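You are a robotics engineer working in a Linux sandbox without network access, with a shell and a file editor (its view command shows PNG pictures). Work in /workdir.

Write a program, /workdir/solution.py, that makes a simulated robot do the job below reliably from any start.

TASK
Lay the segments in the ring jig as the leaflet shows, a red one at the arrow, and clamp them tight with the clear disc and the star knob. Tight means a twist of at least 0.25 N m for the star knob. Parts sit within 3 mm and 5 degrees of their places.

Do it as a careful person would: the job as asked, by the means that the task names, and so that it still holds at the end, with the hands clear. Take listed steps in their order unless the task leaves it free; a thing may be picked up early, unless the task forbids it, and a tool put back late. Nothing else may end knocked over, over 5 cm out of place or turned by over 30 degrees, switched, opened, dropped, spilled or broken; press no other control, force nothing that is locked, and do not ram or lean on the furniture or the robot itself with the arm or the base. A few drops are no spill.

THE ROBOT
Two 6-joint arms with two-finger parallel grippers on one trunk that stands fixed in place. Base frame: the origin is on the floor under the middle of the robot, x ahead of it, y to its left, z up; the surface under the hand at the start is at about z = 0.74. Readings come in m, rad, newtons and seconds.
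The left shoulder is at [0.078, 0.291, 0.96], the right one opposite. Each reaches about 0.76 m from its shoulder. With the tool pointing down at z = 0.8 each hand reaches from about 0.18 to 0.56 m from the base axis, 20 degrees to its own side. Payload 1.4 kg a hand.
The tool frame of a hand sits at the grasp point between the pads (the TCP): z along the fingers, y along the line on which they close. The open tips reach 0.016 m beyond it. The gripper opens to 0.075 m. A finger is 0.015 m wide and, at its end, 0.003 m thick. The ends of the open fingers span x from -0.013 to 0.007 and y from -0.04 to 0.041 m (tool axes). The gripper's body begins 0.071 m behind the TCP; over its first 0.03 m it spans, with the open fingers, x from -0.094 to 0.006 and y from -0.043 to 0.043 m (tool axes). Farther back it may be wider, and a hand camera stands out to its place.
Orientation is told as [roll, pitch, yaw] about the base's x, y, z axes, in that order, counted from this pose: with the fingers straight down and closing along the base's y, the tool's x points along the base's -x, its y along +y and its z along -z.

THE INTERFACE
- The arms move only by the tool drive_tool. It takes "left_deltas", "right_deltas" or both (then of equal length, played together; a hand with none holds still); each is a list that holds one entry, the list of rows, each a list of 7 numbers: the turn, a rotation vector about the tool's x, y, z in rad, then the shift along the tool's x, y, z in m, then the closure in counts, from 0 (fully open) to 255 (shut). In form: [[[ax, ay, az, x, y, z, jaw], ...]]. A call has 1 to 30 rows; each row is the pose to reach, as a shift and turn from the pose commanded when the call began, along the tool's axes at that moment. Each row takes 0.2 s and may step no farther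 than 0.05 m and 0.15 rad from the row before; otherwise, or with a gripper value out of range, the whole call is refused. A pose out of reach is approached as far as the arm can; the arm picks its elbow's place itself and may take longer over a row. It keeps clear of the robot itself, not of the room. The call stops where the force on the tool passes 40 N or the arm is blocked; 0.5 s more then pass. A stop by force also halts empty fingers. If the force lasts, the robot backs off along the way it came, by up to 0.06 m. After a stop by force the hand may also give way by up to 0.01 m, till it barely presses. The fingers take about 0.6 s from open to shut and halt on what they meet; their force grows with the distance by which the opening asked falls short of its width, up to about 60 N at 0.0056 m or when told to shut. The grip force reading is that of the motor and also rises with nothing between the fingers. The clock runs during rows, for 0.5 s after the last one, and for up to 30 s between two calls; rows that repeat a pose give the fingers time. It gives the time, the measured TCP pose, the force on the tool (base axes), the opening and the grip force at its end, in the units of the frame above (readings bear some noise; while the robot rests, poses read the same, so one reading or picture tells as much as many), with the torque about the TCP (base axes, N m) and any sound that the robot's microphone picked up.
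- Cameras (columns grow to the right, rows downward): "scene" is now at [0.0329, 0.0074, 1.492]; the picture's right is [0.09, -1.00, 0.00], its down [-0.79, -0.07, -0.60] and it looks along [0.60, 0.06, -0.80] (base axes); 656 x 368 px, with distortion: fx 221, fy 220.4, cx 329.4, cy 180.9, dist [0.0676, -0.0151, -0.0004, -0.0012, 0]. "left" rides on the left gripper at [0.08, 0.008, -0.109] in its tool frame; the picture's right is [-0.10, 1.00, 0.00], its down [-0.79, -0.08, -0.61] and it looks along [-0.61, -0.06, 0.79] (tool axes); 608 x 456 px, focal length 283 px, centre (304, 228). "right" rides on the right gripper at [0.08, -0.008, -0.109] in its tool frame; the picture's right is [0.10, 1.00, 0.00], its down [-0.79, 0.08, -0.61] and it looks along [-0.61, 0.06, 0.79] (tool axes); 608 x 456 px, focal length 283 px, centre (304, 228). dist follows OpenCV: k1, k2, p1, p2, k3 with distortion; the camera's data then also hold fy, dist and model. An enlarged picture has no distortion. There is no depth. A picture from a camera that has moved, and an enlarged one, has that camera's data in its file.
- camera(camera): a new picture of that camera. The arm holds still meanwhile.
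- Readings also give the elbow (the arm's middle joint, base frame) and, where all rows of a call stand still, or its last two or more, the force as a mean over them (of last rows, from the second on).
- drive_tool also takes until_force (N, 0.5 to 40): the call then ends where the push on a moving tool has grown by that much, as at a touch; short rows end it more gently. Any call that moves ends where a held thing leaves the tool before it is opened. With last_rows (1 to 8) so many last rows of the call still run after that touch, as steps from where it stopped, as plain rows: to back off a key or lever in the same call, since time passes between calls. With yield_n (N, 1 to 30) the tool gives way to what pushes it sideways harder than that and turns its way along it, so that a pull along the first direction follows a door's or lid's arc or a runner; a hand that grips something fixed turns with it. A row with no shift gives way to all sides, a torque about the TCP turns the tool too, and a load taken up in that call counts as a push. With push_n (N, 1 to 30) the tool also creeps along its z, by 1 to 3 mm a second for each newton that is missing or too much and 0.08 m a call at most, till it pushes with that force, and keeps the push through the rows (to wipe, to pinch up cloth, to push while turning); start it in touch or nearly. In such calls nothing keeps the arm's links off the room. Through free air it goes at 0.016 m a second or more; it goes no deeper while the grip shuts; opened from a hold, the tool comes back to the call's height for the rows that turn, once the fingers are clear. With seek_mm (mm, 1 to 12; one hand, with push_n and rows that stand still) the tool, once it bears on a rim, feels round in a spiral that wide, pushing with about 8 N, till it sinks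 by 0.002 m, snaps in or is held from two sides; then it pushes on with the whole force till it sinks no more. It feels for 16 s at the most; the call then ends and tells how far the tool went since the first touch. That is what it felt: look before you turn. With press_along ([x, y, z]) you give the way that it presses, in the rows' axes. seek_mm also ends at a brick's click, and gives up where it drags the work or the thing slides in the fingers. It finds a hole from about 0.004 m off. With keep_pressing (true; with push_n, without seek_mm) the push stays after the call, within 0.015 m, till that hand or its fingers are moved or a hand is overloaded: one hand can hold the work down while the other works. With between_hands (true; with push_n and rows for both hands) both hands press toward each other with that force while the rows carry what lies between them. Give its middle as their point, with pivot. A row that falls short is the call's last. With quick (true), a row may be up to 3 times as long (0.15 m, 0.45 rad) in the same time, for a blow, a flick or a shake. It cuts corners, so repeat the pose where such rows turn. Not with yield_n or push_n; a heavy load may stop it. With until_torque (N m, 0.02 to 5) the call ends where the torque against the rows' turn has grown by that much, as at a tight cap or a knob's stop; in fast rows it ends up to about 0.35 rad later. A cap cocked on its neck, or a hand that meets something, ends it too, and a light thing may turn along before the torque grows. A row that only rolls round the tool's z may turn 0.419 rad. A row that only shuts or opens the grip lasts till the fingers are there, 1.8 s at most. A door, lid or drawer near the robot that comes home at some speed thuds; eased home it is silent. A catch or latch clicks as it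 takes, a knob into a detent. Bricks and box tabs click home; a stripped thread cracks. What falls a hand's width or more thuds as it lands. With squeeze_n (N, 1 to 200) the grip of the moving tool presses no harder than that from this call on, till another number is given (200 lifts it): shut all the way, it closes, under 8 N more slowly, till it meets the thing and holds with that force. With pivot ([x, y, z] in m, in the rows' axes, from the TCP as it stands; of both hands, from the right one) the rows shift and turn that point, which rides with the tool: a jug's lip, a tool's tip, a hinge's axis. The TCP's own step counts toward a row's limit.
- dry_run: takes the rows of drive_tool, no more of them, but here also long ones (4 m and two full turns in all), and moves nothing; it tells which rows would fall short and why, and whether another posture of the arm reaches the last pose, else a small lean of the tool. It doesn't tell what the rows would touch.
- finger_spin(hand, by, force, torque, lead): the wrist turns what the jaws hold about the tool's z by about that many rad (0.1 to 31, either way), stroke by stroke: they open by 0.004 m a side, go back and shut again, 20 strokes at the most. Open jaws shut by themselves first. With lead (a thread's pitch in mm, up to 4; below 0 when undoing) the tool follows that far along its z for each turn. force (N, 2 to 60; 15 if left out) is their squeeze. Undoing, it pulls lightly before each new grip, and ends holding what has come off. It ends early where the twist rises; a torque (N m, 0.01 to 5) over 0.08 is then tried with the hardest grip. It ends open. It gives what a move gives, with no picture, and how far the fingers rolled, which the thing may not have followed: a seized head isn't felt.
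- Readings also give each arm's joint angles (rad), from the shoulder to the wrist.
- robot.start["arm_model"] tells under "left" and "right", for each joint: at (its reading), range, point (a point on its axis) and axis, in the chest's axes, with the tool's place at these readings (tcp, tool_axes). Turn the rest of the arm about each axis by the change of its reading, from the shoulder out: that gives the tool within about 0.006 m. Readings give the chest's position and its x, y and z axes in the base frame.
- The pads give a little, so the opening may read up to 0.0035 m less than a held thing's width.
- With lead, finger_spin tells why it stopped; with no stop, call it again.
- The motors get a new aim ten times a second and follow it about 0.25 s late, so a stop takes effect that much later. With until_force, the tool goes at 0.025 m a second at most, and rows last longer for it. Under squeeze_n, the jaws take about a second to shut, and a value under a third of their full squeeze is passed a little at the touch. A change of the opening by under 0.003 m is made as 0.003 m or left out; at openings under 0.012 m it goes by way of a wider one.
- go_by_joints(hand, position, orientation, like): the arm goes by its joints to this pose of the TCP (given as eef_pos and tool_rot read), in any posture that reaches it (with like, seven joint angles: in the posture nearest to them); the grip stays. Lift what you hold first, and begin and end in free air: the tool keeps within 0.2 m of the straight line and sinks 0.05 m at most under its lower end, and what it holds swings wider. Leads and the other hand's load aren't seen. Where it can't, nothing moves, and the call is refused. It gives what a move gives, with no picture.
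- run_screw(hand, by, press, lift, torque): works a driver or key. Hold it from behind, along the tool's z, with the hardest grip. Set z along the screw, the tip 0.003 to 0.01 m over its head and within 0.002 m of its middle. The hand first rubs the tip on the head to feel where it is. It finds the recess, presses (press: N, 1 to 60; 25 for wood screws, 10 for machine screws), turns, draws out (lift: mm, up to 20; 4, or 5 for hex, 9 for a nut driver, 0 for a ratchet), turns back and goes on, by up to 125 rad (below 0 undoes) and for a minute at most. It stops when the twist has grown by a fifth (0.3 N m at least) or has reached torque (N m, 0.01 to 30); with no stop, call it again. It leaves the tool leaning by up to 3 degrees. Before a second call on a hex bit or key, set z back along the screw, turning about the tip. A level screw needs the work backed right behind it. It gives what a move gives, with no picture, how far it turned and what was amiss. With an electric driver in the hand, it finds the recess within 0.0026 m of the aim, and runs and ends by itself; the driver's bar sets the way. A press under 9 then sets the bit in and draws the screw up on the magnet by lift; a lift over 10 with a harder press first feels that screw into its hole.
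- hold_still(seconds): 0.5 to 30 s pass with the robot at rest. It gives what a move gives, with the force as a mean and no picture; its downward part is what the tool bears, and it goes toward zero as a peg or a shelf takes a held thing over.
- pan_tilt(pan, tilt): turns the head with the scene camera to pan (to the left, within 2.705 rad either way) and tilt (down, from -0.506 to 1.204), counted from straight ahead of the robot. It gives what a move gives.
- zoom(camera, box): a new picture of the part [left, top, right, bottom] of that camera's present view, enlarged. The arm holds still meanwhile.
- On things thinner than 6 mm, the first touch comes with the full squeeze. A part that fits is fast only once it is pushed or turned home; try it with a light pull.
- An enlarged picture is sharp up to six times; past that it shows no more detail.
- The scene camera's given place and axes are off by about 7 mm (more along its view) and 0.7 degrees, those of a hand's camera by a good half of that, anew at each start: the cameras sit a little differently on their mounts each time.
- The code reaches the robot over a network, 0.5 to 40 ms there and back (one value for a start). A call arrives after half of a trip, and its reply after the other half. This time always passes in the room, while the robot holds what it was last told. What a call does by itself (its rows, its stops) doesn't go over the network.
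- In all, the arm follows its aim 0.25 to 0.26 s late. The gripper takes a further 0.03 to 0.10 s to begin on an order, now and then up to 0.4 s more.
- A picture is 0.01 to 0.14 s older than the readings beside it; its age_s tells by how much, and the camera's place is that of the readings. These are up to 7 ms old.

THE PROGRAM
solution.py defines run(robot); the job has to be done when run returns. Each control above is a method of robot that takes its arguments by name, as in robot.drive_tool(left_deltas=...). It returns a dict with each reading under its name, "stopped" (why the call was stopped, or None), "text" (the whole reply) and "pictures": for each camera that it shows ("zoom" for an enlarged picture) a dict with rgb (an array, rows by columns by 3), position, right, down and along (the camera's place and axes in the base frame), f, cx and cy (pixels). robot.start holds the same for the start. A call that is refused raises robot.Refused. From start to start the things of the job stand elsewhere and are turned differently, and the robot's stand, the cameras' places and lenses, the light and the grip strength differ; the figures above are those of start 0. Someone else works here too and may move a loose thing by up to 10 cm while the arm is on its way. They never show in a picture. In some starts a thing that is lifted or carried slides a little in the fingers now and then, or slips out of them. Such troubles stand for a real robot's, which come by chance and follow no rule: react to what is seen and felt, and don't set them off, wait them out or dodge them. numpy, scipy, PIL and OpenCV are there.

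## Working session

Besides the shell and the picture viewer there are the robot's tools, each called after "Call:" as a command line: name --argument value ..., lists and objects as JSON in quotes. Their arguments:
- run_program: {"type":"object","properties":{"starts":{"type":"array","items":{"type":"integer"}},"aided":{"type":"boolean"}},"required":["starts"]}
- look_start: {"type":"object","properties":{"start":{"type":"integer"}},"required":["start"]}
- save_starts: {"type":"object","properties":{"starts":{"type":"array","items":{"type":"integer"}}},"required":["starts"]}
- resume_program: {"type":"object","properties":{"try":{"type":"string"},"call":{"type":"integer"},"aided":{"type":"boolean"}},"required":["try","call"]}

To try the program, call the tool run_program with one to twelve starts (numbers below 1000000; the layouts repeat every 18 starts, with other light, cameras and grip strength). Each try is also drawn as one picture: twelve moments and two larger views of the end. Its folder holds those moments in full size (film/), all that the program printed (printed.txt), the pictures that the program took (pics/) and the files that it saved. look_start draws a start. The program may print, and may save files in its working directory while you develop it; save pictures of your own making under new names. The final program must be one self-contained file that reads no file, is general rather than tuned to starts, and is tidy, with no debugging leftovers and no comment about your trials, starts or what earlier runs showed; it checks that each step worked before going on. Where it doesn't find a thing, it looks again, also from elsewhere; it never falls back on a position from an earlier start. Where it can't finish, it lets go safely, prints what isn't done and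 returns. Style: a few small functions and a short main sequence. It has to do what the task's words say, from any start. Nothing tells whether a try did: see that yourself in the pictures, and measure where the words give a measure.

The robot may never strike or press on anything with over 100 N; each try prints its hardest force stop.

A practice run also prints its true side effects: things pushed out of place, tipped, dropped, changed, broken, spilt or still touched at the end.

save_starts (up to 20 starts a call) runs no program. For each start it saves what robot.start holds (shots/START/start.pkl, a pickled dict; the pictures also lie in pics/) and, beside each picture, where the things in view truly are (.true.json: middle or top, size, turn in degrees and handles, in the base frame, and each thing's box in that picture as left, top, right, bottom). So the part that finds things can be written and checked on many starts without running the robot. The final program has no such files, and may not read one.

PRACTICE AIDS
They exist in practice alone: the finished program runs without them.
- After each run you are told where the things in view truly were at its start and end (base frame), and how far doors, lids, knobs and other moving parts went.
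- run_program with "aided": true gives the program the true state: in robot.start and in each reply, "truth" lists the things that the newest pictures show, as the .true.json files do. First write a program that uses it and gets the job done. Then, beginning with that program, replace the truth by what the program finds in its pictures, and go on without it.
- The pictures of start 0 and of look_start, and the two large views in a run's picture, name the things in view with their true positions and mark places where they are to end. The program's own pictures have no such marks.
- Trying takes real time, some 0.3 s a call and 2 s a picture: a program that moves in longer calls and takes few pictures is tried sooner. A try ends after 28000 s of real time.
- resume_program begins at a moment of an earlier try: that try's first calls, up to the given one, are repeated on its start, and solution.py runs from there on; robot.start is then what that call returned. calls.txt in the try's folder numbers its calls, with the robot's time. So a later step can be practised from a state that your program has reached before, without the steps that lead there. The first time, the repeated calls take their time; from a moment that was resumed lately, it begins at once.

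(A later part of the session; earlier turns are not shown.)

```bash
cd /workdir; cat src/f_table.py
```

```text
# ---------------------------------------------------------------- what lies on the table

TONES = {'red': (-0.7, 0.76, 0.2), 'dark': (-0.85, 0.23, 0.15), 'pale': (0, 0.06, 0.19), 'empty': (-0.1, 0, 0)}  # beside the plate's


class Heights:
    """A map of how high things stand, in cells of a millimetre."""
    CORNER, CELLS = np.array([0.0, -1.0]), (1000, 1700)

    def __init__(self, grid=None):
        self.grid = np.full(self.CELLS, TABLE, np.float32) if grid is None else grid.copy()

    def cells(self, points):
        cells = np.clip(((points[..., :2] - self.CORNER) * 1000).round().astype(int), 0, np.array(self.CELLS) - 1)
        return cells[..., 0], cells[..., 1]

    def under(self, points):
        return self.grid[self.cells(points)]

    def gap(self, poses, points, margins=0):
        """For each pose, how far the lowest of these points stays above the map."""
        placed = apply(poses, points)
        return (placed[..., 2] - self.under(placed) - margins).min(-1)

    def clearance(self, tools, opening):
        """How far the gripper stays above the map, less a margin that grows away from the fingertips."""
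        points = gripper_points(opening)
        return self.gap(tools, points, 0.07 * (0.016 - points[:, 2]))

    def add(self, corners, grow=0):
        """Raises the map to the upper side of the convex body with these corners."""
        rows, columns = self.cells(corners)
        window = tuple(slice(max(index.min() - grow, 0), index.max() + grow + 1) for index in (rows, columns))
        xy = np.dstack(np.mgrid[window]) / 1000 + self.CORNER
        planes = ConvexHull(corners).equations
        level = -(xy @ planes[:, :2].T + planes[:, 3]) / np.where(abs(planes[:, 2]) < 1e-6, 1e-6, planes[:, 2])
        top, bottom = level[..., planes[:, 2] > -1e-6].min(-1), level[..., planes[:, 2] <= -1e-6].max(-1)
        body = cv2.dilate(np.where(top >= bottom, top, 0).astype(np.float32), disc(grow))
        known = self.grid[window]
        np.maximum(known, body[:known.shape[0], :known.shape[1]], out=known)


def disc(radius):
    return cv2.getStructuringElement(cv2.MORPH_ELLIPSE, (2 * radius + 1,) * 2)


def prism(outline, top):
    return np.array([[x, y, z] for x, y in outline[:, :2] for z in (TABLE - 0.001, top)])


def blobs(mask, least):
    """The pixels of each patch that is large enough, the largest first."""
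    _, labels, stats, _ = cv2.connectedComponentsWithStats(cv2.morphologyEx(mask.astype(np.uint8), cv2.MORPH_OPEN, disc(1)))
    order = 1 + np.argsort(-stats[1:, cv2.CC_STAT_AREA])
    return [np.argwhere(labels == i)[:, ::-1] for i in order if stats[i, cv2.CC_STAT_AREA] >= least]


def patches(tone):
    """Where the tone, told as its difference from the table's, is that of each kind of part."""
    bright, red, yellow = np.moveaxis(tone, -1, 0)
    black = binary_fill_holes(binary_closing((bright < -0.42) & (red < 0.05) & ((red > -0.07) | (bright < -1)), disc(2)))
    return {('disc', 'knob'): binary_opening(black, disc(6)), ('red',): red > 0.42,
            ('dark',): (red > 0.08) & (red <= 0.42) & (red > yellow + 0.03) & (bright < -0.25),
            ('pale',): (yellow > 0.05) & (red < yellow) & (red > -0.1) & (bright > -0.7)}


def face_down(shape, pose):
    """That pose set exactly on a face, or None where it leans."""
    normals = shape.faces @ pose[:3, :3].T
    lowest = normals[normals[:, 2].argmin()]
    return frame(swing_onto(lowest, -Z) @ pose[:3, :3], pose[:3, 3]) if lowest[2] < -np.cos(rad(7)) else None


def orientations(downs, step):
    """All turns that have one of these directions pointing down, in steps of yaw."""
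    return (about(Z, rad(np.arange(0, 360, step)))[:, None] @ swing_onto(downs, -Z)).reshape(-1, 3, 3)


def spread(count, widest):
    """Directions spread evenly round -z, up to that angle from it."""
    drop = 1 - (np.arange(count) + 0.5) / count * (1 - np.cos(widest))
    return unit(np.c_[np.cos(2.4 * np.arange(count)), np.sin(2.4 * np.arange(count)), -drop / np.sqrt(1 - drop ** 2)])


LYING = {SEGMENT: orientations(SEGMENT.faces[1:5], 15), DISC: np.eye(3)[None], KNOB: about(Z, rad(np.arange(0, 60, 15)))}
LEANING = {SEGMENT: orientations(spread(20, rad(90)), 20), DISC: swing_onto(spread(12, rad(20)), -Z), KNOB: swing_onto(spread(24, rad(50)), -Z)}


def identify(view, shape, middle):
    """The pose of a part of that shape whose middle is about there, and how well it fits."""
    strays = ring(0.005, 0, 4) if shape is SEGMENT else np.r_[ring(0.008, 0, 6), ring(0.016, 0, 12)]
    middles = np.r_[[middle], middle + strays][:, None]
    pose, score = best_fit(view, shape, frame(LYING[shape], middles), 7, RESTING)
    if score < 0.68:
        other, other_score = best_fit(view, shape, frame(LEANING[shape], middles[:7]), 7, LEVEL)
        if other_score > score + 0.05:
            return other, other_score
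    return pose, score


def seat(view, shape, pose, heights):
    """Slides a part along the line of sight till it rests on the map."""
    ray = (pose[:3, 3] - view.pose[:3, 3]) / (view.pose[2, 3] - pose[2, 3])
    poses = shifted(pose, np.outer(np.arange(-0.05, 0.04, 0.0005), ray))
    feet = shape.points if shape is SEGMENT else shape.corners * [0.5, 0.5, 1]
    if face_down(shape, pose) is not None:
        feet = (pose[2, :3] * (shape.corners @ pose[2, :3]).min())[None]
    return poses[(heights.gap(poses, feet) < 0.0003).argmax()]


class Part:
    def __init__(self, kind, pose):
        self.kind, self.shape, self.pose = kind, SHAPES[kind], pose

    @property
    def corners(self):
        return apply(self.pose, self.shape.corners)


class Table:
    """The work as the scene camera shows it. The jig, as first seen, fixes the frame for everything."""

    def __init__(self, robot):
        self.robot, self.fix, self.loose, self.filled, self.topmost = robot, np.eye(4), [], [], None
        self.jig = np.eye(4)
        robot.pan_tilt(pan=-0.15, tilt=1.0)
        self.picture = robot.camera(camera='scene')['pictures']['scene']
        seen, _ = self.find_jig(self.look(np.array([0.46, -0.1, TABLE]), 1.4), FREE)
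        self.jig = frame(about(Z, yaw_of(seen)), [*seen[:2, 3], TABLE])
        self.fix, self.left_end = self.jig @ inv(seen), self.jig[1, 3] + 0.63

    def look(self, point, span):
        whole = View(self.picture, self.fix @ camera_pose(self.picture))
        picture = self.robot.zoom(camera='scene', box=whole.box(point, span))['pictures']['zoom']
        return View(picture, self.fix @ camera_pose(picture))

    @property
    def pockets(self):
        return self.jig @ POCKETS

    def heights(self, without=None):
        heights = Heights(self.fixed.grid)
        for part in self.loose:
            if part is not without:
                heights.add(part.corners, 2)
            if part.shape is DISC:
                heights.add(apply(part.pose, PLATE))
        return heights

    def laid_jig(self, view, jig):
        """The shape of the laid segments' tops and of as much of the jig as they leave in sight."""
        covered = np.zeros_like(view.hidden)
        for corners in apply(jig @ POCKETS[self.filled], SEGMENT.corners * [1.15, 1.15, 1]):
            covered |= view.outline(corners, 2)
        in_sight = sample(covered, view.pixels(apply(jig, JIG.points))) == 0
        tops = [each for top in apply(POCKETS[self.filled], SEGMENT.corners[:4]) for each in loop(top, Z, 4, 0.15)]
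        return Shape(tops, bright=[[part[in_sight] for part in JIG.parts]])

    def find_jig(self, wide, leeway):
        """Finds the green base round a plate, then fits the jig close up and turns it to its arrow."""
        places = np.r_[combinations(np.arange(0.3, 0.66, 0.004), np.arange(-0.6, 0.4, 0.004), [TABLE + 0.01])].T
        green = (wide.tone[..., 1] < np.median(wide.tone[..., 1]) - 0.2).astype(np.float32)
        votes = sum(weight * sample(green, wide.pixels(places[:, None] + ring(radius, 0, 24))).mean(1)
                    for radius, weight in ((0.104, 1), (0.116, 1), (0.08, -2), (0.05, -2)))
        guess = frame(pos=places[votes.argmax()] - 0.01 * Z)
        view = self.look(guess[:3, 3] + RIM * Z, 0.38)
        span = np.arange(-2, 3) * 0.005
        jig, score = best_fit(view, self.laid_jig(view, self.jig) if self.filled else JIG, around(guess, span, span, yaw_of(self.jig) + rad([-10, 0, 10])), 7, leeway)
        if score < 0.25:
            raise Trouble('the jig is not to be seen')
        turns = jig @ frame(about(Z, rad(30) * np.arange(12)))
        arrow = np.array([[x, y, RIM] for x in (0.092, 0.096) for y in (-0.002, 0.002)])
        return turns[sample(view.tone[..., 1], view.pixels(apply(turns, arrow))).mean(1).argmax()], view

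    def table_tone(self, view):
        places = combinations(np.arange(0.22, 0.34, 0.005), np.arange(-0.3, 0.3, 0.005), [TABLE]).T
        return np.median(sample(view.tone, view.pixels(places + self.jig[1, 3] * Y)), 0)

    def survey(self):
        wide = self.look(np.array([0.46, self.jig[1, 3], TABLE]), 1.25)
        jig, close = self.find_jig(wide, RESTING)
        self.jig = frame(about(Z, yaw_of(jig)), [*jig[:2, 3], TABLE])
        wide.tone -= self.table_tone(wide)
        self.find_topmost(close)
        if not self.topmost:
            self.find_laid(close)
        self.map_fixtures(wide)
        self.find_loose(wide)

    def find_topmost(self, view):
        """The disc or the knob, whichever sits uppermost on the stud."""
        found = []
        for kind, seated in SEATED.items():
            guesses = self.jig @ frame(LYING[SHAPES[kind]], np.outer(seated + np.arange(0, 0.03, 0.004), Z)[:, None])
            found.append((*best_fit(view, SHAPES[kind], guesses, 4, ON_STUD), kind))
        pose, score, kind = max(found, key=lambda each: each[1])
        dev('topmost', None, f'{[(k, round(float(s), 2), ((p - self.jig)[:3, 3] * 1e3).round(1)) for p, s, k in found]}', *([view, (SHAPES[kind], pose)] if len(self.filled) == 12 else []))  # DEV
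        self.topmost = Part(kind, pose) if score > 0.45 else None

    def find_laid(self, view):
        """Which pockets hold a segment of their colour that sits well down in them."""
        poses, scores = fit(view, SEGMENT_TOP, self.pockets, [5, 4, 3, 2], np.array([0.005, 0.005, 0.1, 0.003, 0.003, 0.0003]))
        plate = np.median(sample(view.tone, view.pixels(apply(self.jig, ring(0.088, FLOOR, 36)))), 0)
        tones = np.median(sample(view.tone, view.pixels(apply(self.pockets, SEGMENT_TOP.points * [0.6, 0.6, 1]))), 1) - plate
        kinds = [min(TONES, key=lambda kind: norm((tone - TONES[kind]) * [0.15, 1, 1])) for tone in tones]
        offsets = norm((poses - self.pockets)[:, :3, 3], axis=1)
        dev('laid', None, f'{"".join(k[0] for k in kinds)} {scores.round(2)} {(offsets * 1e3).round(1)}', view, (SEGMENT_TOP, poses))  # DEV
        self.filled = [i for i in range(12) if kinds[i] == PATTERN[i] and scores[i] > 0.55 and offsets[i] < 0.002]

    def map_fixtures(self, view):
        """Maps the leaflet, the boards, the robot's stand, the wall and the jig with what is laid in it."""
        self.fixed = heights = Heights()
        places = view.ground(np.dstack(np.mgrid[:view.rgb.shape[0], :view.rgb.shape[1]][::-1]), TABLE)
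        clear = view.outline(apply(self.jig, ring(0.105, FLOOR, 24)), 2) == 0
        bright, red, yellow = np.moveaxis(view.tone, -1, 0)
        self.open_table = (places[..., 0] > 0.22) & (places[..., 0] < 0.72) & (abs(places[..., 1] - self.jig[1, 3]) < 0.56)
        for paper in blobs(clear & (bright > -0.2) & (yellow < -0.05) & (abs(places[..., 0] - 0.74) < 0.12), 2000)[:1]:
            hull = view.ground(cv2.convexHull(paper.astype(np.int32))[:, 0], TABLE)
            sides = np.roll(hull, -1, 0) - hull
            foot = np.argmax(abs(sides[:, 1]) * (hull[:, 0] + sides[:, 0] / 2 < hull[:, 0].min() + 0.06))
            along = unit(sides[foot]) * np.sign(sides[foot, 1])
            back, ends = np.cross(along, Z), (hull - hull[foot]) @ along
            near = (hull - hull[foot]) @ back < 0.1
            section = [0 * Z, 0.22 * back, 0.22 * back + 0.3 * Z]
            heights.add(np.array([hull[foot] + end * along + corner for end in (ends[near].min(), ends[near].max()) for corner in section]), 2)
            self.open_table &= ((places - hull[foot]) @ back < 0.045) | (view.outline(hull) == 0)
        for board in blobs(self.open_table & clear & (yellow < -0.07) & (red < -0.055) & (red > -0.25) & (abs(bright + 0.2) < 0.4), 2000):
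            box = cv2.minAreaRect(view.ground(board, TABLE + BOARD)[:, :2].astype(np.float32))
            heights.add(prism(cv2.boxPoints(box), TABLE + BOARD), 2)
        heights.add(prism(combinations((0, 0.2), (-1, 1)).T, 0.9))
        heights.add(prism(combinations((0, 1), (self.left_end, 1)).T, 2.0))
        heights.add(prism(apply(self.jig, ring(0.1415, 0, 4, rad(45))), TABLE + BASE), 1)
        for radius, top in ((0.093, FLOOR), (0.087, RIM), (0.008, STUD_TOP)):
            heights.add(prism(apply(self.jig, ring(radius, 0, 24)), TABLE + top))
        for corners in apply(self.pockets[self.filled], SEGMENT.corners):
            heights.add(corners)
        if self.topmost:
            heights.add(self.topmost.corners)
            heights.add(shifted(self.jig, SEATED['disc'] * Z)[:3, 3] + PLATE)

    def find_loose(self, wide):
        """Keeps the parts that have stayed where they were, and looks closely at all other patches of their tones."""
        rest = self.open_table & (wide.outline(apply(self.jig, ring(0.012, RIM, 8) + 0.094 * X), 2) == 0)
        for corners in apply(self.pockets[self.filled], SEGMENT.corners):
            rest &= wide.outline(corners, 2) == 0
        if self.topmost:
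            rest &= wide.outline(apply(self.jig, barrel(0.09, RIM, STUD_TOP)), 2) == 0
        known, self.loose, close = self.loose, [], None
        for part in known:
            pose, score = fit(wide, part.shape, part.pose, [3, 2, 2], RESTING)
            if score[0] > 0.5 and abs(pose[0] - part.pose)[:3, 3].max() < 0.003 and abs(pose[0] - part.pose).max() < 0.1:
                self.loose.append(part)
                rest &= wide.outline(part.corners, 1) == 0
        for kinds, mask in patches(wide.tone).items():
            untried = mask.copy()
            while (depth := cv2.distanceTransform((untried & rest).astype(np.uint8), cv2.DIST_L2, 5)).max() > 3.5:
                pixel = np.array(np.unravel_index(depth.argmax(), depth.shape)[::-1])
                patch = np.argwhere(depth > 1)[:, ::-1]
                for _ in range(3):
                    pixel = patch[norm(patch - pixel, axis=1) < 13].mean(0)
                middle = wide.ground(pixel, TABLE + 0.02)
                if close is None or sample(close.hidden, close.pixels(middle + ring(0.04, 0, 8))).any():
                    close = self.look(middle, 0.42)
                pose, score, kind = max(((*identify(close, SHAPES[kind], middle), kind) for kind in kinds), key=lambda found: found[1])
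                untried &= wide.outline(middle + ring(0.016, 0, 8)) == 0
                getattr(self, 'dev', []).append((kind, score, pose, close))  # DEV
                if score > 0.45 and mask[wide.outline(Part(kind, pose @ np.diag([0.8, 0.8, 0.8, 1])).corners) > 0].mean() > 0.55:
                    pose, _ = fit(close, SHAPES[kind], seat(close, SHAPES[kind], pose, self.fixed), [3, 2], RESTING)
                    self.loose.append(Part(kind, pose[0]))
                    rest &= wide.outline(self.loose[-1].corners, 1) == 0
```

```bash
cd /workdir; cat src/h_plan.py src/i_act.py src/j_main.py
```

```text
# ---------------------------------------------------------------- choosing grasps and places

HOVER = 0.06
NEVER = 100.0  # the cost of what can't be done


def segment_grasps():
    """Tool poses in a segment's frame, the width that each spans, and a cost for how poorly it holds."""
    kinds = [(Y, 0.030, 0.0, (0.011, 0, 0.01), 0.2, 0.0), (Z, 0.020, 0.001, (0.014, 0.014, 0), 0.11, 0.0),
             (X, 0.038, 0.013, (0, 0.002, 0.01), 0.35, 1.2)]
    found = []
    for closing, width, outward, face, least, extra in kinds:
        sign, angle, shift, depth = combinations((1, -1), rad(np.arange(0, 360, 7.5)), (-0.007, -0.0035, 0, 0.0035),
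                                                 (-0.005, -0.002, 0.0015, 0.005))
        y, z = np.outer(sign, closing), about(closing, angle) @ np.roll(closing, 1)
        poses = frame(np.stack([np.cross(y, z), y, z], -1), outward * Y) @ frame(pos=np.c_[-shift, 0 * shift, depth - 0.016])
        patch = apply(inv(poses), np.unique(combinations(*[np.linspace(-1, 1, 12)] * 3).T * face, axis=0) + outward * Y)
        share = ((patch[..., 2] < 0.016) & (patch[..., 0] < 0.007) & (patch[..., 0] > patch[..., 2] - 0.02)).mean(1)
        cost = extra - 0.6 * np.log(share + 0.01) + 30 * abs(shift + 0.002)
        found.append([part[share > least] for part in (poses, np.full(len(poses), width), cost)])
    return [np.concatenate(parts) for parts in zip(*found)]


def round_grasps(width, step, depth, lean_cost):
    """The same for a part that is taken from above across its middle, with the fingertips that far below it."""
    yaw, lean = combinations(rad(np.arange(30, 390, step)), rad(np.arange(-30, 31, 7.5)))
    poses = frame(about(Z, yaw + np.pi / 2) @ about(Y, lean) @ DOWN, (0.004 * abs(lean) - depth)[:, None] * Z + 0.004 * Z) @ frame(pos=-0.012 * Z)
    return poses, np.full(len(poses), width), lean_cost * abs(lean)


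GRASPS = {SEGMENT: segment_grasps(), DISC: round_grasps(0.04, 15, 0.0005, 1), KNOB: round_grasps(0.04, 30, 0.003, 10)}


def backed(tools, distance):
    """Tool poses drawn back from a grasp: as nearly upward as the pads allow."""
    closing = tools[..., :3, 1]
    return shifted(tools, distance * unit(Z - closing * closing[..., 2:]))


def strain(arm, tools, rise=HOVER):
    """A cost for leaning and for nearing the arm's limits, at these poses and above them."""
    leeway = np.minimum(arm.leeway(tools), arm.leeway(backed(tools, rise)))
    lean = np.arccos(np.clip(-tools[..., 2, 2], -1, 1))
    return np.where((leeway > 0) & (lean < rad(60)), 1.5 * lean ** 2 + np.exp(-abs(leeway) / 0.12), NEVER)


def pick_costs(arm, part, heights):
    """For each grasp: the cost of taking this part by it, and the room to leave beside each pad."""
    grasps, widths, costs = GRASPS[part.shape]
    tools = part.pose @ grasps
    costs, rooms = costs + strain(arm, tools), np.zeros(len(grasps))
    for width in np.unique(widths):
        left = np.nonzero((costs < NEVER) & (widths == width))[0]
        for room in (0, 0.0035, 0.006, 0.009):
            path = np.array([backed(tools[left], back) for back in (0, 0.012, 0.03)])
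            left = left[heights.clearance(path, width + 2 * room).min(0) > 0.002]
            rooms[left] = room
    return np.where(rooms > 0, costs + 150 * (0.009 - rooms), NEVER), rooms


def seats(kind):
    """The poses, in the jig's frame, in which a part of that kind may end."""
    if kind in SEATED:
        return frame(about(Z, rad(np.arange(0, 360, 10))), SEATED[kind] * Z)
    return POCKETS[np.array(PATTERN) == kind]


def seat_costs(arm, table, kind, heights, grasps, short=0.0015):
    """For each grasp and seat: the cost of lowering a part to within short of the seat."""
    poses = table.jig @ seats(kind)
    tools = shifted(poses, short * Z) @ grasps[:, None]
    if kind in SEATED:
        return strain(arm, tools)
    costs = strain(arm, tools, 0.03) + 2 * (1 - abs(grasps[:, None, 2, 2]))
    costs[abs(grasps[:, 1, 1]) < 0.95] = NEVER
    costs[:, heights.gap(poses, SEGMENT_TOP.points * 0.8) < 0.005] = NEVER
    open_to = costs < NEVER
    room = np.minimum(*(heights.clearance(tools[open_to], opening) for opening in (0.030, 0.038)))
    costs[open_to] += NEVER * (room < 0)
    return costs


def upright(pose):
    """A segment is alike on both sides: this is its pose with z upward."""
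    return pose if pose[2, 2] > 0 else pose @ frame(DOWN)


def rest_poses(arms, table, colour, heights):
    """Free places for a segment to lie flat, with the cost of laying it in the jig from there."""
    spots = combinations(np.arange(0.29, 0.56, 0.015), np.arange(-0.2, 0.2, 0.015), [0]).T
    levels = heights.under(spots[:, None] + np.concatenate([ring(r, 0, 40) for r in np.arange(0, 0.05, 0.008)]))
    spots[:, 2] = levels[:, 0] + 0.01
    spots = spots[(np.ptp(levels, axis=1) < 0.001) & (levels[:, 0] < TABLE + BOARD + 0.001)]
    spots = spots[np.argsort(norm(spots[:, :2] - [0.34, 0], axis=1))[:40:5]]
    poses = frame(about(Z, rad(np.arange(0, 360, 15))), spots[:, None])
    costs = np.full(poses.shape[:2], NEVER)
    plain = frame(about(Z, rad([0, 180])) @ DOWN, 0.0145 * Z)
    for arm in arms:
        laying = seat_costs(arm, table, colour, heights, plain).min(1)
        costs = np.minimum(costs, (strain(arm, poses[:, :, None] @ plain) + laying).min(-1))
    costs = np.max([np.roll(costs, step, 1) for step in (-1, 0, 1)], 0) + 2 * norm(spots[:, None, :2] - [0.34, 0], axis=-1)
    return poses.reshape(-1, 4, 4), np.minimum(costs.ravel(), 10)


def plan_release(arm, grasps, widths, costs, rests, heights):
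    """The best of these grasps for setting a segment down, flat or so that it tips flat: cost, index and tool pose."""
    index, flip, tip = combinations(range(len(grasps)), (0, 1), rad([0, 12, 24, 32, 40]))
    index = index.astype(int)
    tools = frame(about(Y, np.pi * flip)) @ grasps[index]
    tools = frame(turn(unit(np.cross(tools[:, :3, 2], -Z)) * tip[:, None])) @ tools
    lowest = apply(tools @ inv(grasps[index]), SEGMENT.corners)[..., 2].min(1)
    tools = shifted(tools, np.outer(-0.01 - lowest, Z))
    lean = np.arccos(np.clip(-tools[:, 2, 2], -1, 1))
    costs = costs[index] + 2 * tip + lean ** 2 + NEVER * (lean > rad(60))
    for width in np.unique(widths):
        these = np.nonzero((widths[index] == width) & (costs < NEVER))[0]
        costs[these] += NEVER * (Heights().clearance(shifted(tools[these], [0.5, 0, TABLE + 0.01]), width + 0.01) < 0.002)
    best = np.argsort(costs)[:30]
    tools = rests[0][:, None] @ tools[best]
    costs = costs[best] + rests[1][:, None] + strain(arm, tools)
    for place, way in zip(*np.unravel_index(np.argsort(costs, None)[:400], costs.shape)):
        path = np.array([backed(tools[place, way], back) for back in (0, 0.03)])
        if costs[place, way] < NEVER and heights.clearance(path, widths[index[best[way]]] + 0.01).min() > 0.001:
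            return costs[place, way], index[best[way]], tools[place, way]
    return NEVER, None, None


Move = collections.namedtuple('Move', 'cost arm part grasp width room')


def plan_move(arms, table, parts, whim):
    """The best way to lay one of these parts at once, or else to set one down so that it can be laid next."""
    picks, moves = [], []
    for part in parts:
        part.pose = upright(part.pose)
        heights = table.heights(without=part)
        for arm in arms:
            costs, rooms = pick_costs(arm, part, heights)
            able = np.nonzero(costs < NEVER)[0]
            if len(able):
                grasps, widths, _ = (each[able] for each in GRASPS[part.shape])
                picks.append((arm, part, heights, grasps, widths, costs[able] + whim * np.random.rand(len(able)), rooms[able]))
    for arm, part, heights, grasps, widths, costs, rooms in picks:
        totals = costs + seat_costs(arm, table, part.kind, heights, grasps).min(1)
        i = totals.argmin()
        moves.append(Move(totals[i], arm, part, grasps[i], widths[i], rooms[i]))
    if min([move.cost for move in moves], default=NEVER) > 2.5:
        for arm, part, heights, grasps, widths, costs, rooms in picks:
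            if part.shape is SEGMENT:
                cost, i, _ = plan_release(arm, grasps, widths, costs, rest_poses(arms, table, part.kind, heights), heights)
                if cost < NEVER:
                    moves.append(Move(cost + 1.5, arm, part, grasps[i], widths[i], rooms[i]))
    return min((move for move in moves if move.cost < NEVER), key=lambda move: move.cost, default=None)


# ---------------------------------------------------------------- taking and laying segments

SEARCH = np.arange(-2, 3) * 0.005
ON_PADS = np.array([0.005, 1, 0.005, 0.1, 0.0003, 0.1])
SLIGHTLY = np.array([0.1, 0.1, 0.1, 0.02, 0.02, 0.02])


def angle_between(pose, other):
    return norm(rotvec(pose[:3, :3].T @ other[:3, :3]))


def close_on(arm, tool, width, room):
    """Lowers the fingers round a thing of that width, shuts them and lifts it."""
    arm.opening = width + 2 * room
    arm.settle(backed(tool, 0.025), 0.001 + room / 8)
    arm.line(tool, 0.01, free=False)
    arm.grip(0)
    dev('grip', arm, f'width {arm.width:.4f} miss {((arm.pose - tool)[:3, 3] * 1e3).round(1)}')  # DEV
    if not -0.005 < arm.width - width < 0.003:
        let_go(arm, width + 2 * room)
        raise Trouble('the fingers did not close on it as they should')
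    arm.line(backed(tool, 0.04))


def let_go(arm, opening):
    arm.grip(opening)
    arm.held = None
    arm.line(backed(arm.pose, 0.04))


def take(table, move):
    """Finds the part again from close above it, and picks it up."""
    arm, part = move.arm, move.part
    arm.opening = OPEN
    arm.travel(backed(part.pose @ move.grasp, HOVER), table.heights())
    view = arm.masked(arm.look(part.pose[:3, 3], 0.2))
    seen, score = best_fit(view, part.shape, around(part.pose, SEARCH, SEARCH), 8, FREE if part.shape is SEGMENT else SLIGHTLY)
    dev('take', arm, f'{score:.2f} off {((seen - part.pose)[:3, 3] * 1e3).round(1)} {np.degrees(angle_between(seen, part.pose)):.1f}deg', view, (part.shape, seen))  # DEV
    if score < 0.42:
        table.loose.remove(part)
        raise Trouble('the part is not where it was')
    if angle_between(seen, part.pose) > rad(12) or abs(seen[2, 3] - part.pose[2, 3]) > 0.008:
        part.pose = seen
        raise Trouble('the part lies otherwise than it seemed')
    seen = seen if face_down(part.shape, seen) is None else face_down(part.shape, seen)
    table.loose.remove(part)
    close_on(arm, seen @ move.grasp, move.width, move.room)
    arm.held = Part(part.kind, inv(move.grasp))


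def check_hold(arm, view):
    """Finds where the held part sits between the fingers. Faces that lie on the pads can only slide on them."""
    pose, leeway = arm.held.pose, FREE
    if arm.width < 0.033:
        closing = pose[:3, abs(pose[1, :3]).argmax()]
        pose = frame(swing_onto(closing * np.sign(closing[1]), Y) @ pose[:3, :3], pose[:3, 3])
    if arm.width < 0.033 or arm.held.shape is not SEGMENT:
        pose, leeway = shifted(pose, -pose[1, 3] * Y), ON_PADS + [0, 0, 0.3 * (arm.held.shape is KNOB), 0, 0, 0]
    x, z, slew = combinations((-0.004, 0, 0.004), (-0.004, 0, 0.004), (-0.25, 0, 0.25))
    guesses = frame(about(Y, slew) @ pose[:3, :3], pose[:3, 3] + np.c_[x, 0 * x, z])
    seen, score = best_fit(view.seen_from(arm.mount), arm.held.shape, guesses, 8, leeway)
    dev('hold', arm, f'{score:.2f} moved {((seen - arm.held.pose)[:3, 3] * 1e3).round(1)} {np.degrees(angle_between(seen, arm.held.pose)):.1f}deg', view, (arm.held.shape, arm.pose @ seen))  # DEV
    if score < 0.4:
        raise Trouble('the held part is not to be made out')
    arm.held.pose = seen


def sight_jig(arm, table, view, jig):
    """Where the jig is for this hand in this posture."""
    shape = table.laid_jig(arm.masked(view), jig)
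    if arm.held:
        view.hide(apply(arm.pose, arm.held.corners))
    seen, score = best_fit(view, shape, around(jig, SEARCH[1:4], SEARCH[1:4]), 8, SLIGHTLY)
    dev('jig', arm, f'{score:.2f} off {((seen - jig)[:3, 3] * 1e3).round(1)} {np.degrees(angle_between(seen, jig)):.1f}deg', view, (shape, seen))  # DEV
    if score < 0.3:
        raise Trouble('the jig is not where it was')
    return seen


def insert(arm, table, seat, entry):
    """Brings the held part over its seat by sight and lowers it; entry is how far above the seat it begins to go in."""
    def tool_at(height):
        return jig @ shifted(seat, height * Z) @ inv(arm.held.pose)

    def miss():
        return (inv(jig) @ arm.pose @ arm.held.pose - seat)[:3, 3]

    def look(free=True):
        view = arm.look(arm.pose[:3, 3], 0.2)
        if free:
            check_hold(arm, view)
        return sight_jig(arm, table, view, jig)

    jig = table.jig
    arm.travel(tool_at(entry + 0.024), table.heights())
    jig = look()
    arm.settle(tool_at(entry + 0.0045), 0.001)
    jig = look()
    dev('above', arm, f'{(miss() * 1e3).round(1)}')  # DEV
    if norm(miss()[:2]) > 0.0014:
        arm.settle(tool_at(entry + 0.0045), 0.001)
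    for height in sorted({max(entry - 0.01, 0), 0}, reverse=True):
        arm.line(tool_at(height - 0.002), 0.005, free=False)
        dev('down', arm, f'{(miss() * 1e3).round(1)}')  # DEV
        jig = look(free=False)
        dev('seen', arm, f'{(miss() * 1e3).round(1)}')  # DEV
        if miss()[2] > height + 0.003:
            arm.feel(10, 4)
            dev('felt', arm, f'{(miss() * 1e3).round(1)} {arm.reply["stopped"]} {arm.reply["text"][-200:]!r}')  # DEV
            jig = look(free=False)
            dev('seen', arm, f'{(miss() * 1e3).round(1)}')  # DEV
        if miss()[2] > height + 0.0045:
            raise Trouble('the part does not go into its seat')


def set_down(arms, arm, table):
    """Puts the held segment on a free place, turned so that it can be laid from there."""
    heights, width = table.heights(), np.array([arm.width + 0.002])
    rests = rest_poses(arms, table, arm.held.kind, heights)
    _, _, tool = plan_release(arm, inv(arm.held.pose)[None], width, np.zeros(1), rests, heights)
    if tool is None:
        raise Trouble('there is no place to put the segment')
    arm.travel(backed(tool, 0.03), heights)
    arm.line(shifted(tool, -0.0015 * Z), 0.008, free=False)
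    let_go(arm, width[0] + 0.01)


def place(arms, arm, table):
    """Lays the held part if this grasp allows it, else sets it down."""
    check_hold(arm, arm.look(arm.pose[:3, 3], 0.2))
    part = arm.held
    part.pose = part.pose @ frame(DOWN if part.pose[2, 2] > 0 else np.eye(3))
    costs = seat_costs(arm, table, part.kind, table.heights(), inv(part.pose)[None], 0.003)[0]
    seat = seats(part.kind)[costs.argmin()]
    dev('place', arm, f'{costs.argmin()} {costs.min():.2f}')  # DEV
    if costs.min() > 3:
        set_down(arms, arm, table)
    elif part.shape is SEGMENT:
        insert(arm, table, seat @ frame(pos=0.0005 * Y), RIM - FLOOR)
        let_go(arm, 0.038)
    elif part.shape is DISC:
        insert(arm, table, seat, STUD_TOP - FLOOR - 0.02)
        let_go(arm, 0.056)
    else:
        raise NotImplementedError


def withdraw(arms):
    for arm in arms:
        if abs(arm.aim - REST[arm.side]).max() > 0.001:
            arm.go([arm.angles_for(backed(arm.pose, 0.02)), arm.lifted(arm.angles, 0.92)])
            arm.park()


def next_kind(table):
    """The kind of part that the leaflet asks for next."""
    if table.topmost:
        return 'knob'
    missing = [colour for pocket, colour in enumerate(PATTERN) if pocket not in table.filled]
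    return min(missing, key=LAYING_ORDER.index, default='disc')


def get_ready(robot):
    arms = [Arm(robot, side) for side in ('left', 'right')]
    for arm in arms:
        arm.park()
    table = Table(robot)
    table.survey()
    for arm in arms:
        calibrate(arm, table)
    return arms, table


def run(robot):
    arms, table = get_ready(robot)
    troubles = 0
    for _ in range(STEPS):
        try:
            withdraw(arms)
            dev_state(arms, table)  # DEV
            table.survey()
            dev('survey', None, f'filled {table.filled} loose {"".join(s.kind[0] if s.shape is SEGMENT else s.kind[0].upper() for s in table.loose)}')  # DEV
            holding = [arm for arm in arms if arm.held]
            if not holding:
                move = plan_move(arms, table, [part for part in table.loose if part.kind == next_kind(table)], 0.3 * troubles)
                if move is None:
                    raise Trouble('no part can be taken')
                dev('move', move.arm, f'{move.part.kind} at {move.part.pose[:3, 3].round(3)} cost {move.cost:.1f} w {move.width} room {move.room}')  # DEV
                take(table, move)
                holding = [move.arm]
            place(arms, holding[0], table)
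            troubles = 0
        except Trouble as trouble:
            troubles += 1
            print('TROUBLE', trouble)
            dev('TROUBLE', None, str(trouble))  # DEV
            if troubles > 3:
                break
    withdraw(arms)
```

```bash
cd /workdir; cat dev_tail.txt; echo ------; cat exp_knob.txt; echo -----; cat state.py; cat lg.sh; cat ed.py
```

```text
# ---- dev harness
import pickle, traceback, base64, zlib
STEPS = 40
KEEP = True
STATE = None
_dev = {'n': 0}
class Logged:
    def __init__(s, robot):
        s._r = robot; s.start = robot.start; s.Refused = robot.Refused; s.calls = 0; s.last = robot.start; s.truth = None; s.t = 0
    def __getattr__(s, name):
        f = getattr(s._r, name)
        def g(**k):
            s.calls += 1; r = f(**k); s.last = r; s.t = r.get('t', s.t)
            if r.get('truth'): s.truth = r['truth']
            if r.get('stopped') or 'sound' in str(list(r)): print(f"[{s.calls} {s.t:.0f}s] REPLY {name} {r.get('stopped')} {[(k, r[k]) for k in r if 'sound' in k]}", file=_dev['file'], flush=True)
            return r
        return g
def dev_state(arms, table):
    plain = lambda o: {k: (v.kind, v.pose) if isinstance(v, Part) else [(p.kind, p.pose) for p in v] if k == 'loose' else vars(v) if k == 'link' else dict(v, rgb=v['rgb'].shape) if k == 'picture' else v
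                       for k, v in vars(o).items() if k not in ('robot', 'reply', 'fixed', 'open_table')}
    _dev['states'][_dev['robot'].calls] = pickle.loads(pickle.dumps([plain(o) for o in (*arms, table)]))
    print(f"[{_dev['robot'].calls} {_dev['robot'].t:.0f}s] state", file=_dev['file'], flush=True)
_get_ready = get_ready
def get_ready(robot):
    if STATE is None:
        return _get_ready(robot)
    robot.calls, state = pickle.loads(zlib.decompress(base64.b64decode(STATE)))
    out = []
    for cls, d in zip((Arm, Arm, Table), state):
        o = cls.__new__(cls); o.__dict__.update(d); o.robot = robot; o.picture = dict(d['picture'], rgb=np.zeros(d['picture']['rgb'], np.uint8))
        for k in ('held', 'topmost'):
            if d.get(k): setattr(o, k, Part(*d[k]))
        if cls is Arm: o.link = Linkage.__new__(Linkage); o.link.__dict__.update(d['link'])
        else: o.loose = [Part(*p) for p in d['loose']]
        out.append(o)
    return out[:2], out[2]
def dev(tag, arm, text, view=None, *marks):
    r = _dev['robot']; name = ''
    if view is not None:
        _dev['n'] += 1; name = f"d{_dev['n']:03d}_{tag}.jpg"
        im = cv2.resize(view.rgb[..., ::-1], None, fx=1.5, fy=1.5, interpolation=cv2.INTER_CUBIC)
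        for shape, poses in marks:
            for p in np.reshape(poses, (-1, 4, 4)):
                seen = find_edges(view, shape, p[None], 2.5)[4]
                for u in view.pixels(apply(p, shape.points))[seen[0] > 0]:
                    cv2.circle(im, tuple((((u + .5) * 1.5 - .5) * 8).astype(int).tolist()), 10, (0, 255, 0), -1, cv2.LINE_AA, 3)
        cv2.putText(im, f'{name} {text}', (3, 16), 0, .55, (255, 0, 255), 1)
        cv2.imwrite(name, im, [cv2.IMWRITE_JPEG_QUALITY, 85])
        if KEEP: _dev['views'].append(dict(name=name, rgb=cv2.imencode('.png', view.rgb)[1], f=view.f, middle=view.middle, pose=view.pose, hidden=np.packbits(view.hidden), marks=[m[1] for m in marks], tool=arm.pose if arm else None, width=arm.width if arm else None, mount=arm.mount if arm else None, truth=r.truth))
    print(f"[{r.calls} {r.t:.0f}s] {tag} {arm.side[0] if arm else ''} {text} {name}", file=_dev['file'], flush=True)
_run = run
def run(robot):
    np.set_printoptions(suppress=True, linewidth=200)
    _dev.update(robot=Logged(robot), file=open('dev.txt', 'w'), views=[], states={})
    try:
        _run(_dev['robot'])
    except Exception:
        print(traceback.format_exc()[-900:])
    pickle.dump({'LOG': LOG, 'views': _dev['views'], 'states': _dev['states']}, open('dev.pkl', 'wb'))
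------

def _run(robot):
    arms, table = get_ready(robot); arm = arms[1]; table.survey()
    def rep(tag):
        r = arm.reply
        dev(tag, arm, f"{((inv(table.jig) @ arm.pose)[:3, 3] * 1e3).round(1)} yaw {np.degrees(yaw_of(arm.pose)):.1f} lag {((arm.aim - arm.angles) * 1e3).round().astype(int)} w {arm.width} g {r['right_gripper_force']} F {r['right_ft_force']} T {r['right_wrist_torque']}")
    def see():
        v = arm.look(arm.pose[:3, 3], 0.2); v2 = copy.deepcopy(v); v2.hide(apply(table.jig, barrel(.024, .04, .09))); jig = sight_jig(arm, table, v2, table.jig)
        s, sc = best_fit(arm.masked(v), KNOB, jig @ frame(LYING[KNOB], np.outer(0.07 + np.arange(0, 0.012, 0.004), Z)[:, None]), 8, SLIGHTLY + [0, 0, 1, 0, 0, 0])
        t = [t for t in _dev['robot'].truth if 'knob' in t['name']]
        dev('knob', arm, f'{sc:.2f} {((inv(jig) @ s)[:3, 3] * 1e3).round(1)} yaw {np.degrees(yaw_of(inv(jig) @ s)) % 60:.1f} {[{k: x for k, x in t.items() if k not in ("name", "size", "box", "foot_top_z")} for t in t]}', v, (KNOB, s))
        return jig, s
    jig = table.jig; h = 0.0695
    def tools(h): return jig @ frame(about(Z, -rad(np.arange(0, 720, 2.5))) @ DOWN, (h + 0.012) * Z)
    arm.opening = 0.058
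    arm.travel(backed(tools(h)[16], 0.03), table.heights())
    jig, s = see()
    arm.settle(tools(h)[16], 0.001); rep('start')
    arm.grip(0); rep('shut')
    for k in range(17, 50):
        arm.go(arm.angles_for(tools(h)[k:k + 1]), 0.04, free=False); rep('turned')
        if k % 4 == 0: see()
    arm.grip(0.058); rep('open'); see()
    arm.line(backed(arm.pose, 0.04)); withdraw([arm])
-----
import pickle,sys,zlib,base64
st=pickle.load(open(f'runs/{sys.argv[1]}/dev.pkl','rb'))['states']; n=int(sys.argv[2])
print('STATE =',base64.b64encode(zlib.compress(pickle.dumps((n,st[n])))))
# condensed log
grep -v " hold \| jig \| cal \| laid \| take \| state\| topmost " runs/$1/dev.txt | sed 's/^\[\([0-9]*\) [0-9]*s\]/\1/; s/  */ /g; s/ d[0-9]*_[a-z]*.jpg//' | cut -c1-${2:-90} | awk '/survey/{printf "\n"} {printf "%s| ", $0}'; echo
def sub(f,a,b,n=1):
    f='src/'+f+'.py' if '/' not in f else f
    s=open(f).read(); assert s.count(a)==n,(f,a,s.count(a)); open(f,'w').write(s.replace(a,b))
def cut(f,a,b,new):
    f='src/'+f+'.py'
    s=open(f).read(); i=s.index(a); j=s.index(b,i) if b else len(s); open(f,'w').write(s[:i]+new+s[j:])
```

```bash
cd /workdir; sh lg.sh 020_start7 60 | cut -c1-520; cat t21.py; cat offline.py
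```

```text
52 calibrated l [8, np.float64(0.52), array([-0.1, -0.2, -0.| 86 calibrated r [8, np.float64(0.54), array([ 0.6, 0.6, 0.2,| 
88 survey filled [] loose KDrrrdddpppppp | 88 move l red at [0.419 0.209 0.768] cost 1.7 w 0.03 room 0.| 97 grip l width 0.0292 miss [-0.8 0.2 -1.4] | 100 place l 0 0.46 | 110 above l [ 2.2 -0.6 9.5] | 115 down l [ 1.9 -1.5 6.7] | 117 seen l [ 1.6 -1.5 7.1] | 118 felt l [0.9 2.3 1.8] None 'went since the first touch: [| 120 seen l [-1.1 1.1 2.2] | 
127 survey filled [0] loose KDrrdddpppppp | 127 move l red at [0.486 0.146 0.768] cost 1.8 w 0.03 room 0| 135 grip l width 0.0289 miss [ 1.6 -1.4 1.6] | 138 place l 2 0.81 | 148 above l [ 0.8 -2. 11.3] | 152 down l [-3.2 2.9 6.4] | 154 seen l [-3.8 3.2 6.6] | 155 felt l [-3.1 4.6 4.8] None 'eft tool went since the firs| 157 seen l [-6.1 4.5 5.9] | 157 TROUBLE the part does not go into its seat | 
162 survey filled [0] loose KDrdddpppppp | 164 place l 2 0.60 | 174 above l [ 0.5 1.8 13.4] | 179 down l [-0.7 1.3 0.3] | 181 seen l [-1.1 1.2 0.2] | 
188 survey filled [0, 8] loose KDrdddpppppp | 188 move l red at [0.566 0.068 0.768] cost 14.0 w 0.038 room| 197 grip l width 0.0360 miss [ 0.5 -0.6 0.5] | 200 place l 0 100.00 | 
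211 survey filled [0, 8] loose KDdddppppppr | 211 move r red at [0.322 0.073 0.75 ] cost 1.3 w 0.03 room 0| 218 grip r width 0.0289 miss [-0.6 0.2 0.9] | 221 place r 1 0.07 | 228 above r [ 0.5 0.4 13.1] | 229 down r [1.6 0.3 6.3] | 231 seen r [1.9 0.2 6.7] | 232 felt r [1.4 0.3 6.7] None ' tool went since the first to| 234 seen r [ 1.4 -0.2 7. ] | 234 TROUBLE the part does not go into its seat | 
239 survey filled [0, 8] loose KDdddpppppp | 241 place r 1 0.07 | 251 above r [ 0.6 1.1 13.7] | 252 down r [2.4 1.5 6. ] | 254 seen r [2.1 1.7 6.7] | 255 felt r [1.8 1.2 6.4] None ' tool went since the first to| 257 seen r [1.6 1.2 6.9] | 257 TROUBLE the part does not go into its seat | 
262 survey filled [0, 8] loose KDdddpppppp | 264 place r 1 0.07 | 271 above r [-1. 3.3 12.8] | 276 down r [-0.6 -0.5 0.7] | 278 seen r [-0.6 -0.5 0.6] | 
285 survey filled [0, 4, 8] loose KDdddpppppp | 285 move l dark at [0.484 0.274 0.768] cost 0.9 w 0.03 room | 292 grip l width 0.0289 miss [-1.5 1. 1.5] | 295 place l 2 0.30 | 304 above l [ 0.5 -0.4 13.1] | 305 down l [ 0.1 0.7 -0.7] | 307 seen l [ 0.3 0.8 -0.5] | 
314 survey filled [0, 4, 8, 10] loose KDddpppppp | 314 move r dark at [0.42 0.145 0.768] cost 2.1 w 0.03 room 0| 318 TROUBLE the part is not where it was | 
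324 survey filled [0, 4, 8, 10] loose KDdppppppd | 324 move l dark at [0.485 0.158 0.768] cost 2.3 w 0.03 room | 332 grip l width 0.0292 miss [ 1.5 -0.9 0.1] | 335 place l 2 100.00 | 
346 survey filled [0, 4, 8, 10] loose KDdppppppd | 346 move r dark at [ 0.319 -0.007 0.75 ] cost 0.6 w 0.03 roo| 353 grip r width 0.0292 miss [-0.9 -0.8 -1.7] | 356 place r 0 0.02 | 366 above r [ 2.7 -0.2 12.6] | 368 down r [-1.3 -0.6 3.2] | 370 seen r [-1.1 -0.6 3.1] | 371 felt r [-0.7 -1.4 0.6] None 'ght tool went since the fir| 373 seen r [-1. -0.6 1.1] | 
380 survey filled [0, 2, 4, 8, 10] loose KDdpppppp | 380 move l dark at [0.551 0.21 0.768] cost 3.5 w 0.03 room 0| 387 grip l width 0.0292 miss [ 1.2 -0.8 2. ] | 390 place l 0 100.00 | 
401 survey filled [0, 2, 4, 8, 10] loose KDppppppd | 401 move r dark at [ 0.318 -0.003 0.75 ] cost 1.5 w 0.03 roo| 408 grip r width 0.0289 miss [-0.1 -0.6 -0.9] | 411 place r 1 0.76 | 421 above r [3. 0.3 7.9] | 425 down r [-0.1 -0.4 3.1] | 427 seen r [ 0.1 -0.3 3.4] | 428 felt r [ 0.5 -1.1 -0.7] None 'ent since the first touch:| 430 seen r [ 0.1 -0.3 0.4] | 
437 survey filled [0, 2, 4, 6, 8, 10] loose KDpppppp | 437 move l pale at [0.418 0.273 0.768] cost 0.9 w 0.03 room | 444 grip l width 0.0292 miss [-1. -0.7 -0.2] | 447 place l 5 0.27 | 456 above l [-0.8 -0.2 11.7] | 457 down l [-0.7 0.4 1.5] | 459 seen l [-1. 0.3 0.9] | 
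466 survey filled [0, 2, 4, 6, 8, 10, 11] loose KDppppp | 466 move r pale at [0.42 0.081 0.768] cost 1.3 w 0.03 room 0| 473 grip r width 0.0289 miss [-1.2 -0.4 -1.2] | 476 place r 1 0.18 | 483 above r [ 0. 0.2 11.6] | 484 down r [-1.1 -0.3 1.7] | 486 seen r [-1.2 -0.4 1.7] | 
493 survey filled [0, 2, 3, 4, 6, 8, 10, 11] loose KDpppp | 493 move l pale at [0.486 0.082 0.768] cost 1.5 w 0.03 room | 500 grip l width 0.0289 miss [-0.5 0.1 -0.8] | 503 place l 4 0.47 | 513 above l [ 1.2 -0.7 9.7] | 517 down l [-0.9 0.2 0.3] | 519 seen l [-0.6 0.3 0.3] | 
526 survey filled [0, 2, 3, 4, 6, 8, 9, 10, 11] loose KDppp | 526 move l pale at [0.485 0.21 0.768] cost 2.0 w 0.03 room 0| 533 grip l width 0.0289 miss [ 0.5 -0.7 0.1] | 536 place l 0 0.62 | 546 above l [-0. -0. 13.5] | 547 down l [-0.7 1.3 -0.3] | 549 seen l [-0.8 1.1 -0. ] | 
556 survey filled [0, 1, 2, 3, 4, 6, 8, 9, 10, 11] loose KDp| 556 move l pale at [0.55 0.274 0.768] cost 2.9 w 0.03 room 0| 563 grip l width 0.0292 miss [-1.6 -0.5 -5.1] | 566 place l 0 100.00 | 
577 survey filled [0, 1, 2, 3, 4, 6, 8, 9, 10, 11] loose KDp| 577 move r pale at [0.324 0.07 0.75 ] cost 1.3 w 0.03 room 0| 584 grip r width 0.0292 miss [ 0.1 -1.9 -1.2] | 587 place r 2 0.20 | 594 above r [ 1.3 0.7 12.1] | 597 down r [-0.1 -0.2 1.5] | 599 seen r [-0.1 -1. 1.9] | 
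606 survey filled [0, 1, 2, 3, 4, 5, 6, 8, 9, 10, 11] loose | 606 move l pale at [0.552 0.146 0.768] cost 13.6 w 0.038 roo| 615 grip l width 0.0360 miss [-0.1 -1.7 -0.7] | 618 place l 0 100.00 | 
629 survey filled [0, 1, 2, 3, 4, 5, 6, 8, 9, 10, 11] loose | 629 move l pale at [0.321 0.069 0.75 ] cost 11.9 w 0.03 room| 638 grip l width 0.0292 miss [-1.2 1.6 -0.7] | 641 place l 0 100.00 | 
652 survey filled [0, 1, 2, 3, 4, 5, 6, 8, 9, 10, 11] loose | 652 move l pale at [0.321 0.07 0.75 ] cost 3.2 w 0.03 room 0| 660 grip l width 0.0292 miss [-1.6 0.3 -0.6] | 663 place l 3 1.09 | 673 above l [-1.1 0.5 15.1] | 674 down l [-1. 0.6 0.7] | 676 seen l [-0.6 1.3 1.2] | 
683 survey filled [0, 1, 2, 3, 4, 5, 6, 7, 8, 9, 10, 11] loo| 683 move r disc at [ 0.433 -0.439 0.769] cost 0.1 w 0.04 roo| 690 grip r width 0.0384 miss [ 0.4 0.4 -0.5] | 693 place r 3 0.14 | 703 above r [-0.2 1.9 38.3] | 706 down r [ 0.4 0.1 26.8] | 708 seen r [-0.3 0.1 26.4] | 709 down r [-0.2 0.9 1.3] | 711 seen r [-0.6 0.6 1.3] | 
718 survey filled [0, 1, 2, 3, 4, 5, 6, 7, 8, 9, 10, 11] loo| 718 move r knob at [ 0.401 -0.286 0.77 ] cost 0.2 w 0.04 roo| 726 grip r width 0.0408 miss [-1.5 0.4 -0.6] | 729 place r 22 0.22 | 
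from offline import *
import time,sys
np.set_printoptions(precision=3,suppress=True,linewidth=190)
print(len(GRASPS))
start=pickle.load(open('shots/0/start.pkl','rb'))
class R: start=start
for s in map(int,sys.argv[1:]):
    d=pickle.load(open(f'runs/010_start{s}/data.pkl','rb')); r=FakeRobot(d)
    T=Table(r); T.survey(); arms=[Arm(R,x) for x in('left','right')]; out=[]; t0=time.time()
    for step in range(30):
        left=[c for c in LAYING_ORDER if any(g.colour==c for g in T.loose)]
        if not left: break
        m=plan_move(arms,T,[g for g in T.loose if g.colour==left[0]],0)
        if m is None: out.append(f'STUCK {[g.pose[:3,3] for g in T.loose if g.colour==left[0]]}'); break
        tool=m.segment.pose@m.grasp; lean=np.degrees(np.arccos(-tool[2,2]))
        o=f'{m.segment.colour[0]}{m.arm.side[0].upper()} c{m.cost:.1f} w{m.width*1e3:.0f} r{m.room*1e3:.0f} l{lean:.0f} '
        if m.pocket is not None:
            T.loose.remove(m.segment); T.filled.append(m.pocket); T.fixed.add(apply(T.pockets[m.pocket],SEGMENT.corners)); o+=f'>{m.pocket}'
        else:
            H=T.heights(m.segment); c,i,tool=plan_release(m.arm,m.grasp[None],np.array([m.width]),np.zeros(1),rest_poses(arms,T,m.segment.colour,H),H)
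            p=upright(tool@inv(m.grasp)); tip=np.degrees(np.arccos(min(p[2,2],1))); p=frame(swing_onto(p[:3,2],Z)@p[:3,:3],[*p[:2,3],H.under(p[:3,3])+.01]); m.segment.pose=p
            o+=f'> rest{p[:2,3].round(2)} tip{tip:.0f} l{np.degrees(np.arccos(-tool[2,2])):.0f}'
        out.append(o)
    print(s,len(out),f'{time.time()-t0:.0f}s',' | '.join(out))
from lib import *
import pickle
class FakeRobot:
    def __init__(s,d): s.d=d; s.whole=View(d['whole'],camera_pose(d['whole'])); s.n=0
    def pan_tilt(s,**k): pass
    def camera(s,**k): return {'pictures':{'scene':s.d['whole']}}
    def zoom(s,camera,box):
        s.n+=1
        p=s.whole.ground(np.reshape(box,(2,2)).mean(0),TABLE+.02)
        if (box[2]-box[0])/s.whole.f>.8: return {'pictures':{'zoom':s.d['wide']}}
        def off(t):
            v=View(t,camera_pose(t)); return (abs(v.pixels(p)-[328,184])-[328,184]).max()
        return {'pictures':{'zoom':min(s.d['tiles'],key=off)}}
def draw(v,poses,shape=SEGMENT,k=2,im=None,col=(0,255,0)):
    if im is None: im=cv2.resize(v.rgb[...,::-1],None,fx=k,fy=k,interpolation=cv2.INTER_CUBIC)
    for p in np.reshape(poses,(-1,4,4)):
        _,_,_,_,seen=find_edges(v,shape,p[None],2.5)
        for u in v.pixels(apply(p,shape.points))[seen[0]>0]: cv2.circle(im,tuple((((u+.5)*k-.5)*8).astype(int).tolist()),8,col,-1,cv2.LINE_AA,3)
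    return im
def crop(v,pose,shape=SEGMENT,r=45,k=2,text=''):
    im=draw(v,pose,shape,k); u=v.pixels(pose[:3,3])*k
    c=cv2.getRectSubPix(im,(2*r*k,2*r*k),tuple(u.tolist())); cv2.putText(c,text,(3,14),0,.5,(255,0,255),1); return c
import json,glob
class Replay:
    """serves the scene zooms of a run by nearest view"""
    def __init__(s,run):
        s.run=run; s.all=[]
        for f in sorted(glob.glob(f'runs/{run}/pics/*.json')):
            if 'true' in f: continue
            p=json.load(open(f))
            if p['position'][2]>1.3: p['n']=int(f.split('/')[-1].split('_')[0]); p['file']=f.replace('json','png'); p['kind']=f[-9:-5]; s.all.append(p)
        s.whole=[p for p in s.all if p['kind']!='zoom'][-1]; s.since=0
    def load(s,p): return dict(p,rgb=cv2.imread(p['file'])[...,::-1].copy())
    def pan_tilt(s,**k): pass
    def camera(s,**k): return {'pictures':{'scene':s.load(s.whole)}}
    def zoom(s,camera,box):
        w=View(s.load(s.whole),camera_pose(s.whole)); p=w.ground(np.reshape(box,(2,2)).mean(0),TABLE+.02); f=w.f*656/(box[2]-box[0])
        def off(t):
            l=(p-t['position'])@camera_pose(t)[:3,:3]
            return norm(l[:2]/l[2]*t['f']+[t['cx']-328,t['cy']-184])+1000*abs(np.log(t['f']/f))+(0 if s.since<=t['n']<s.since+12 else 300)
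        return {'pictures':{'zoom':s.load(min((t for t in s.all if t['kind']=='zoom'),key=off))}}
```

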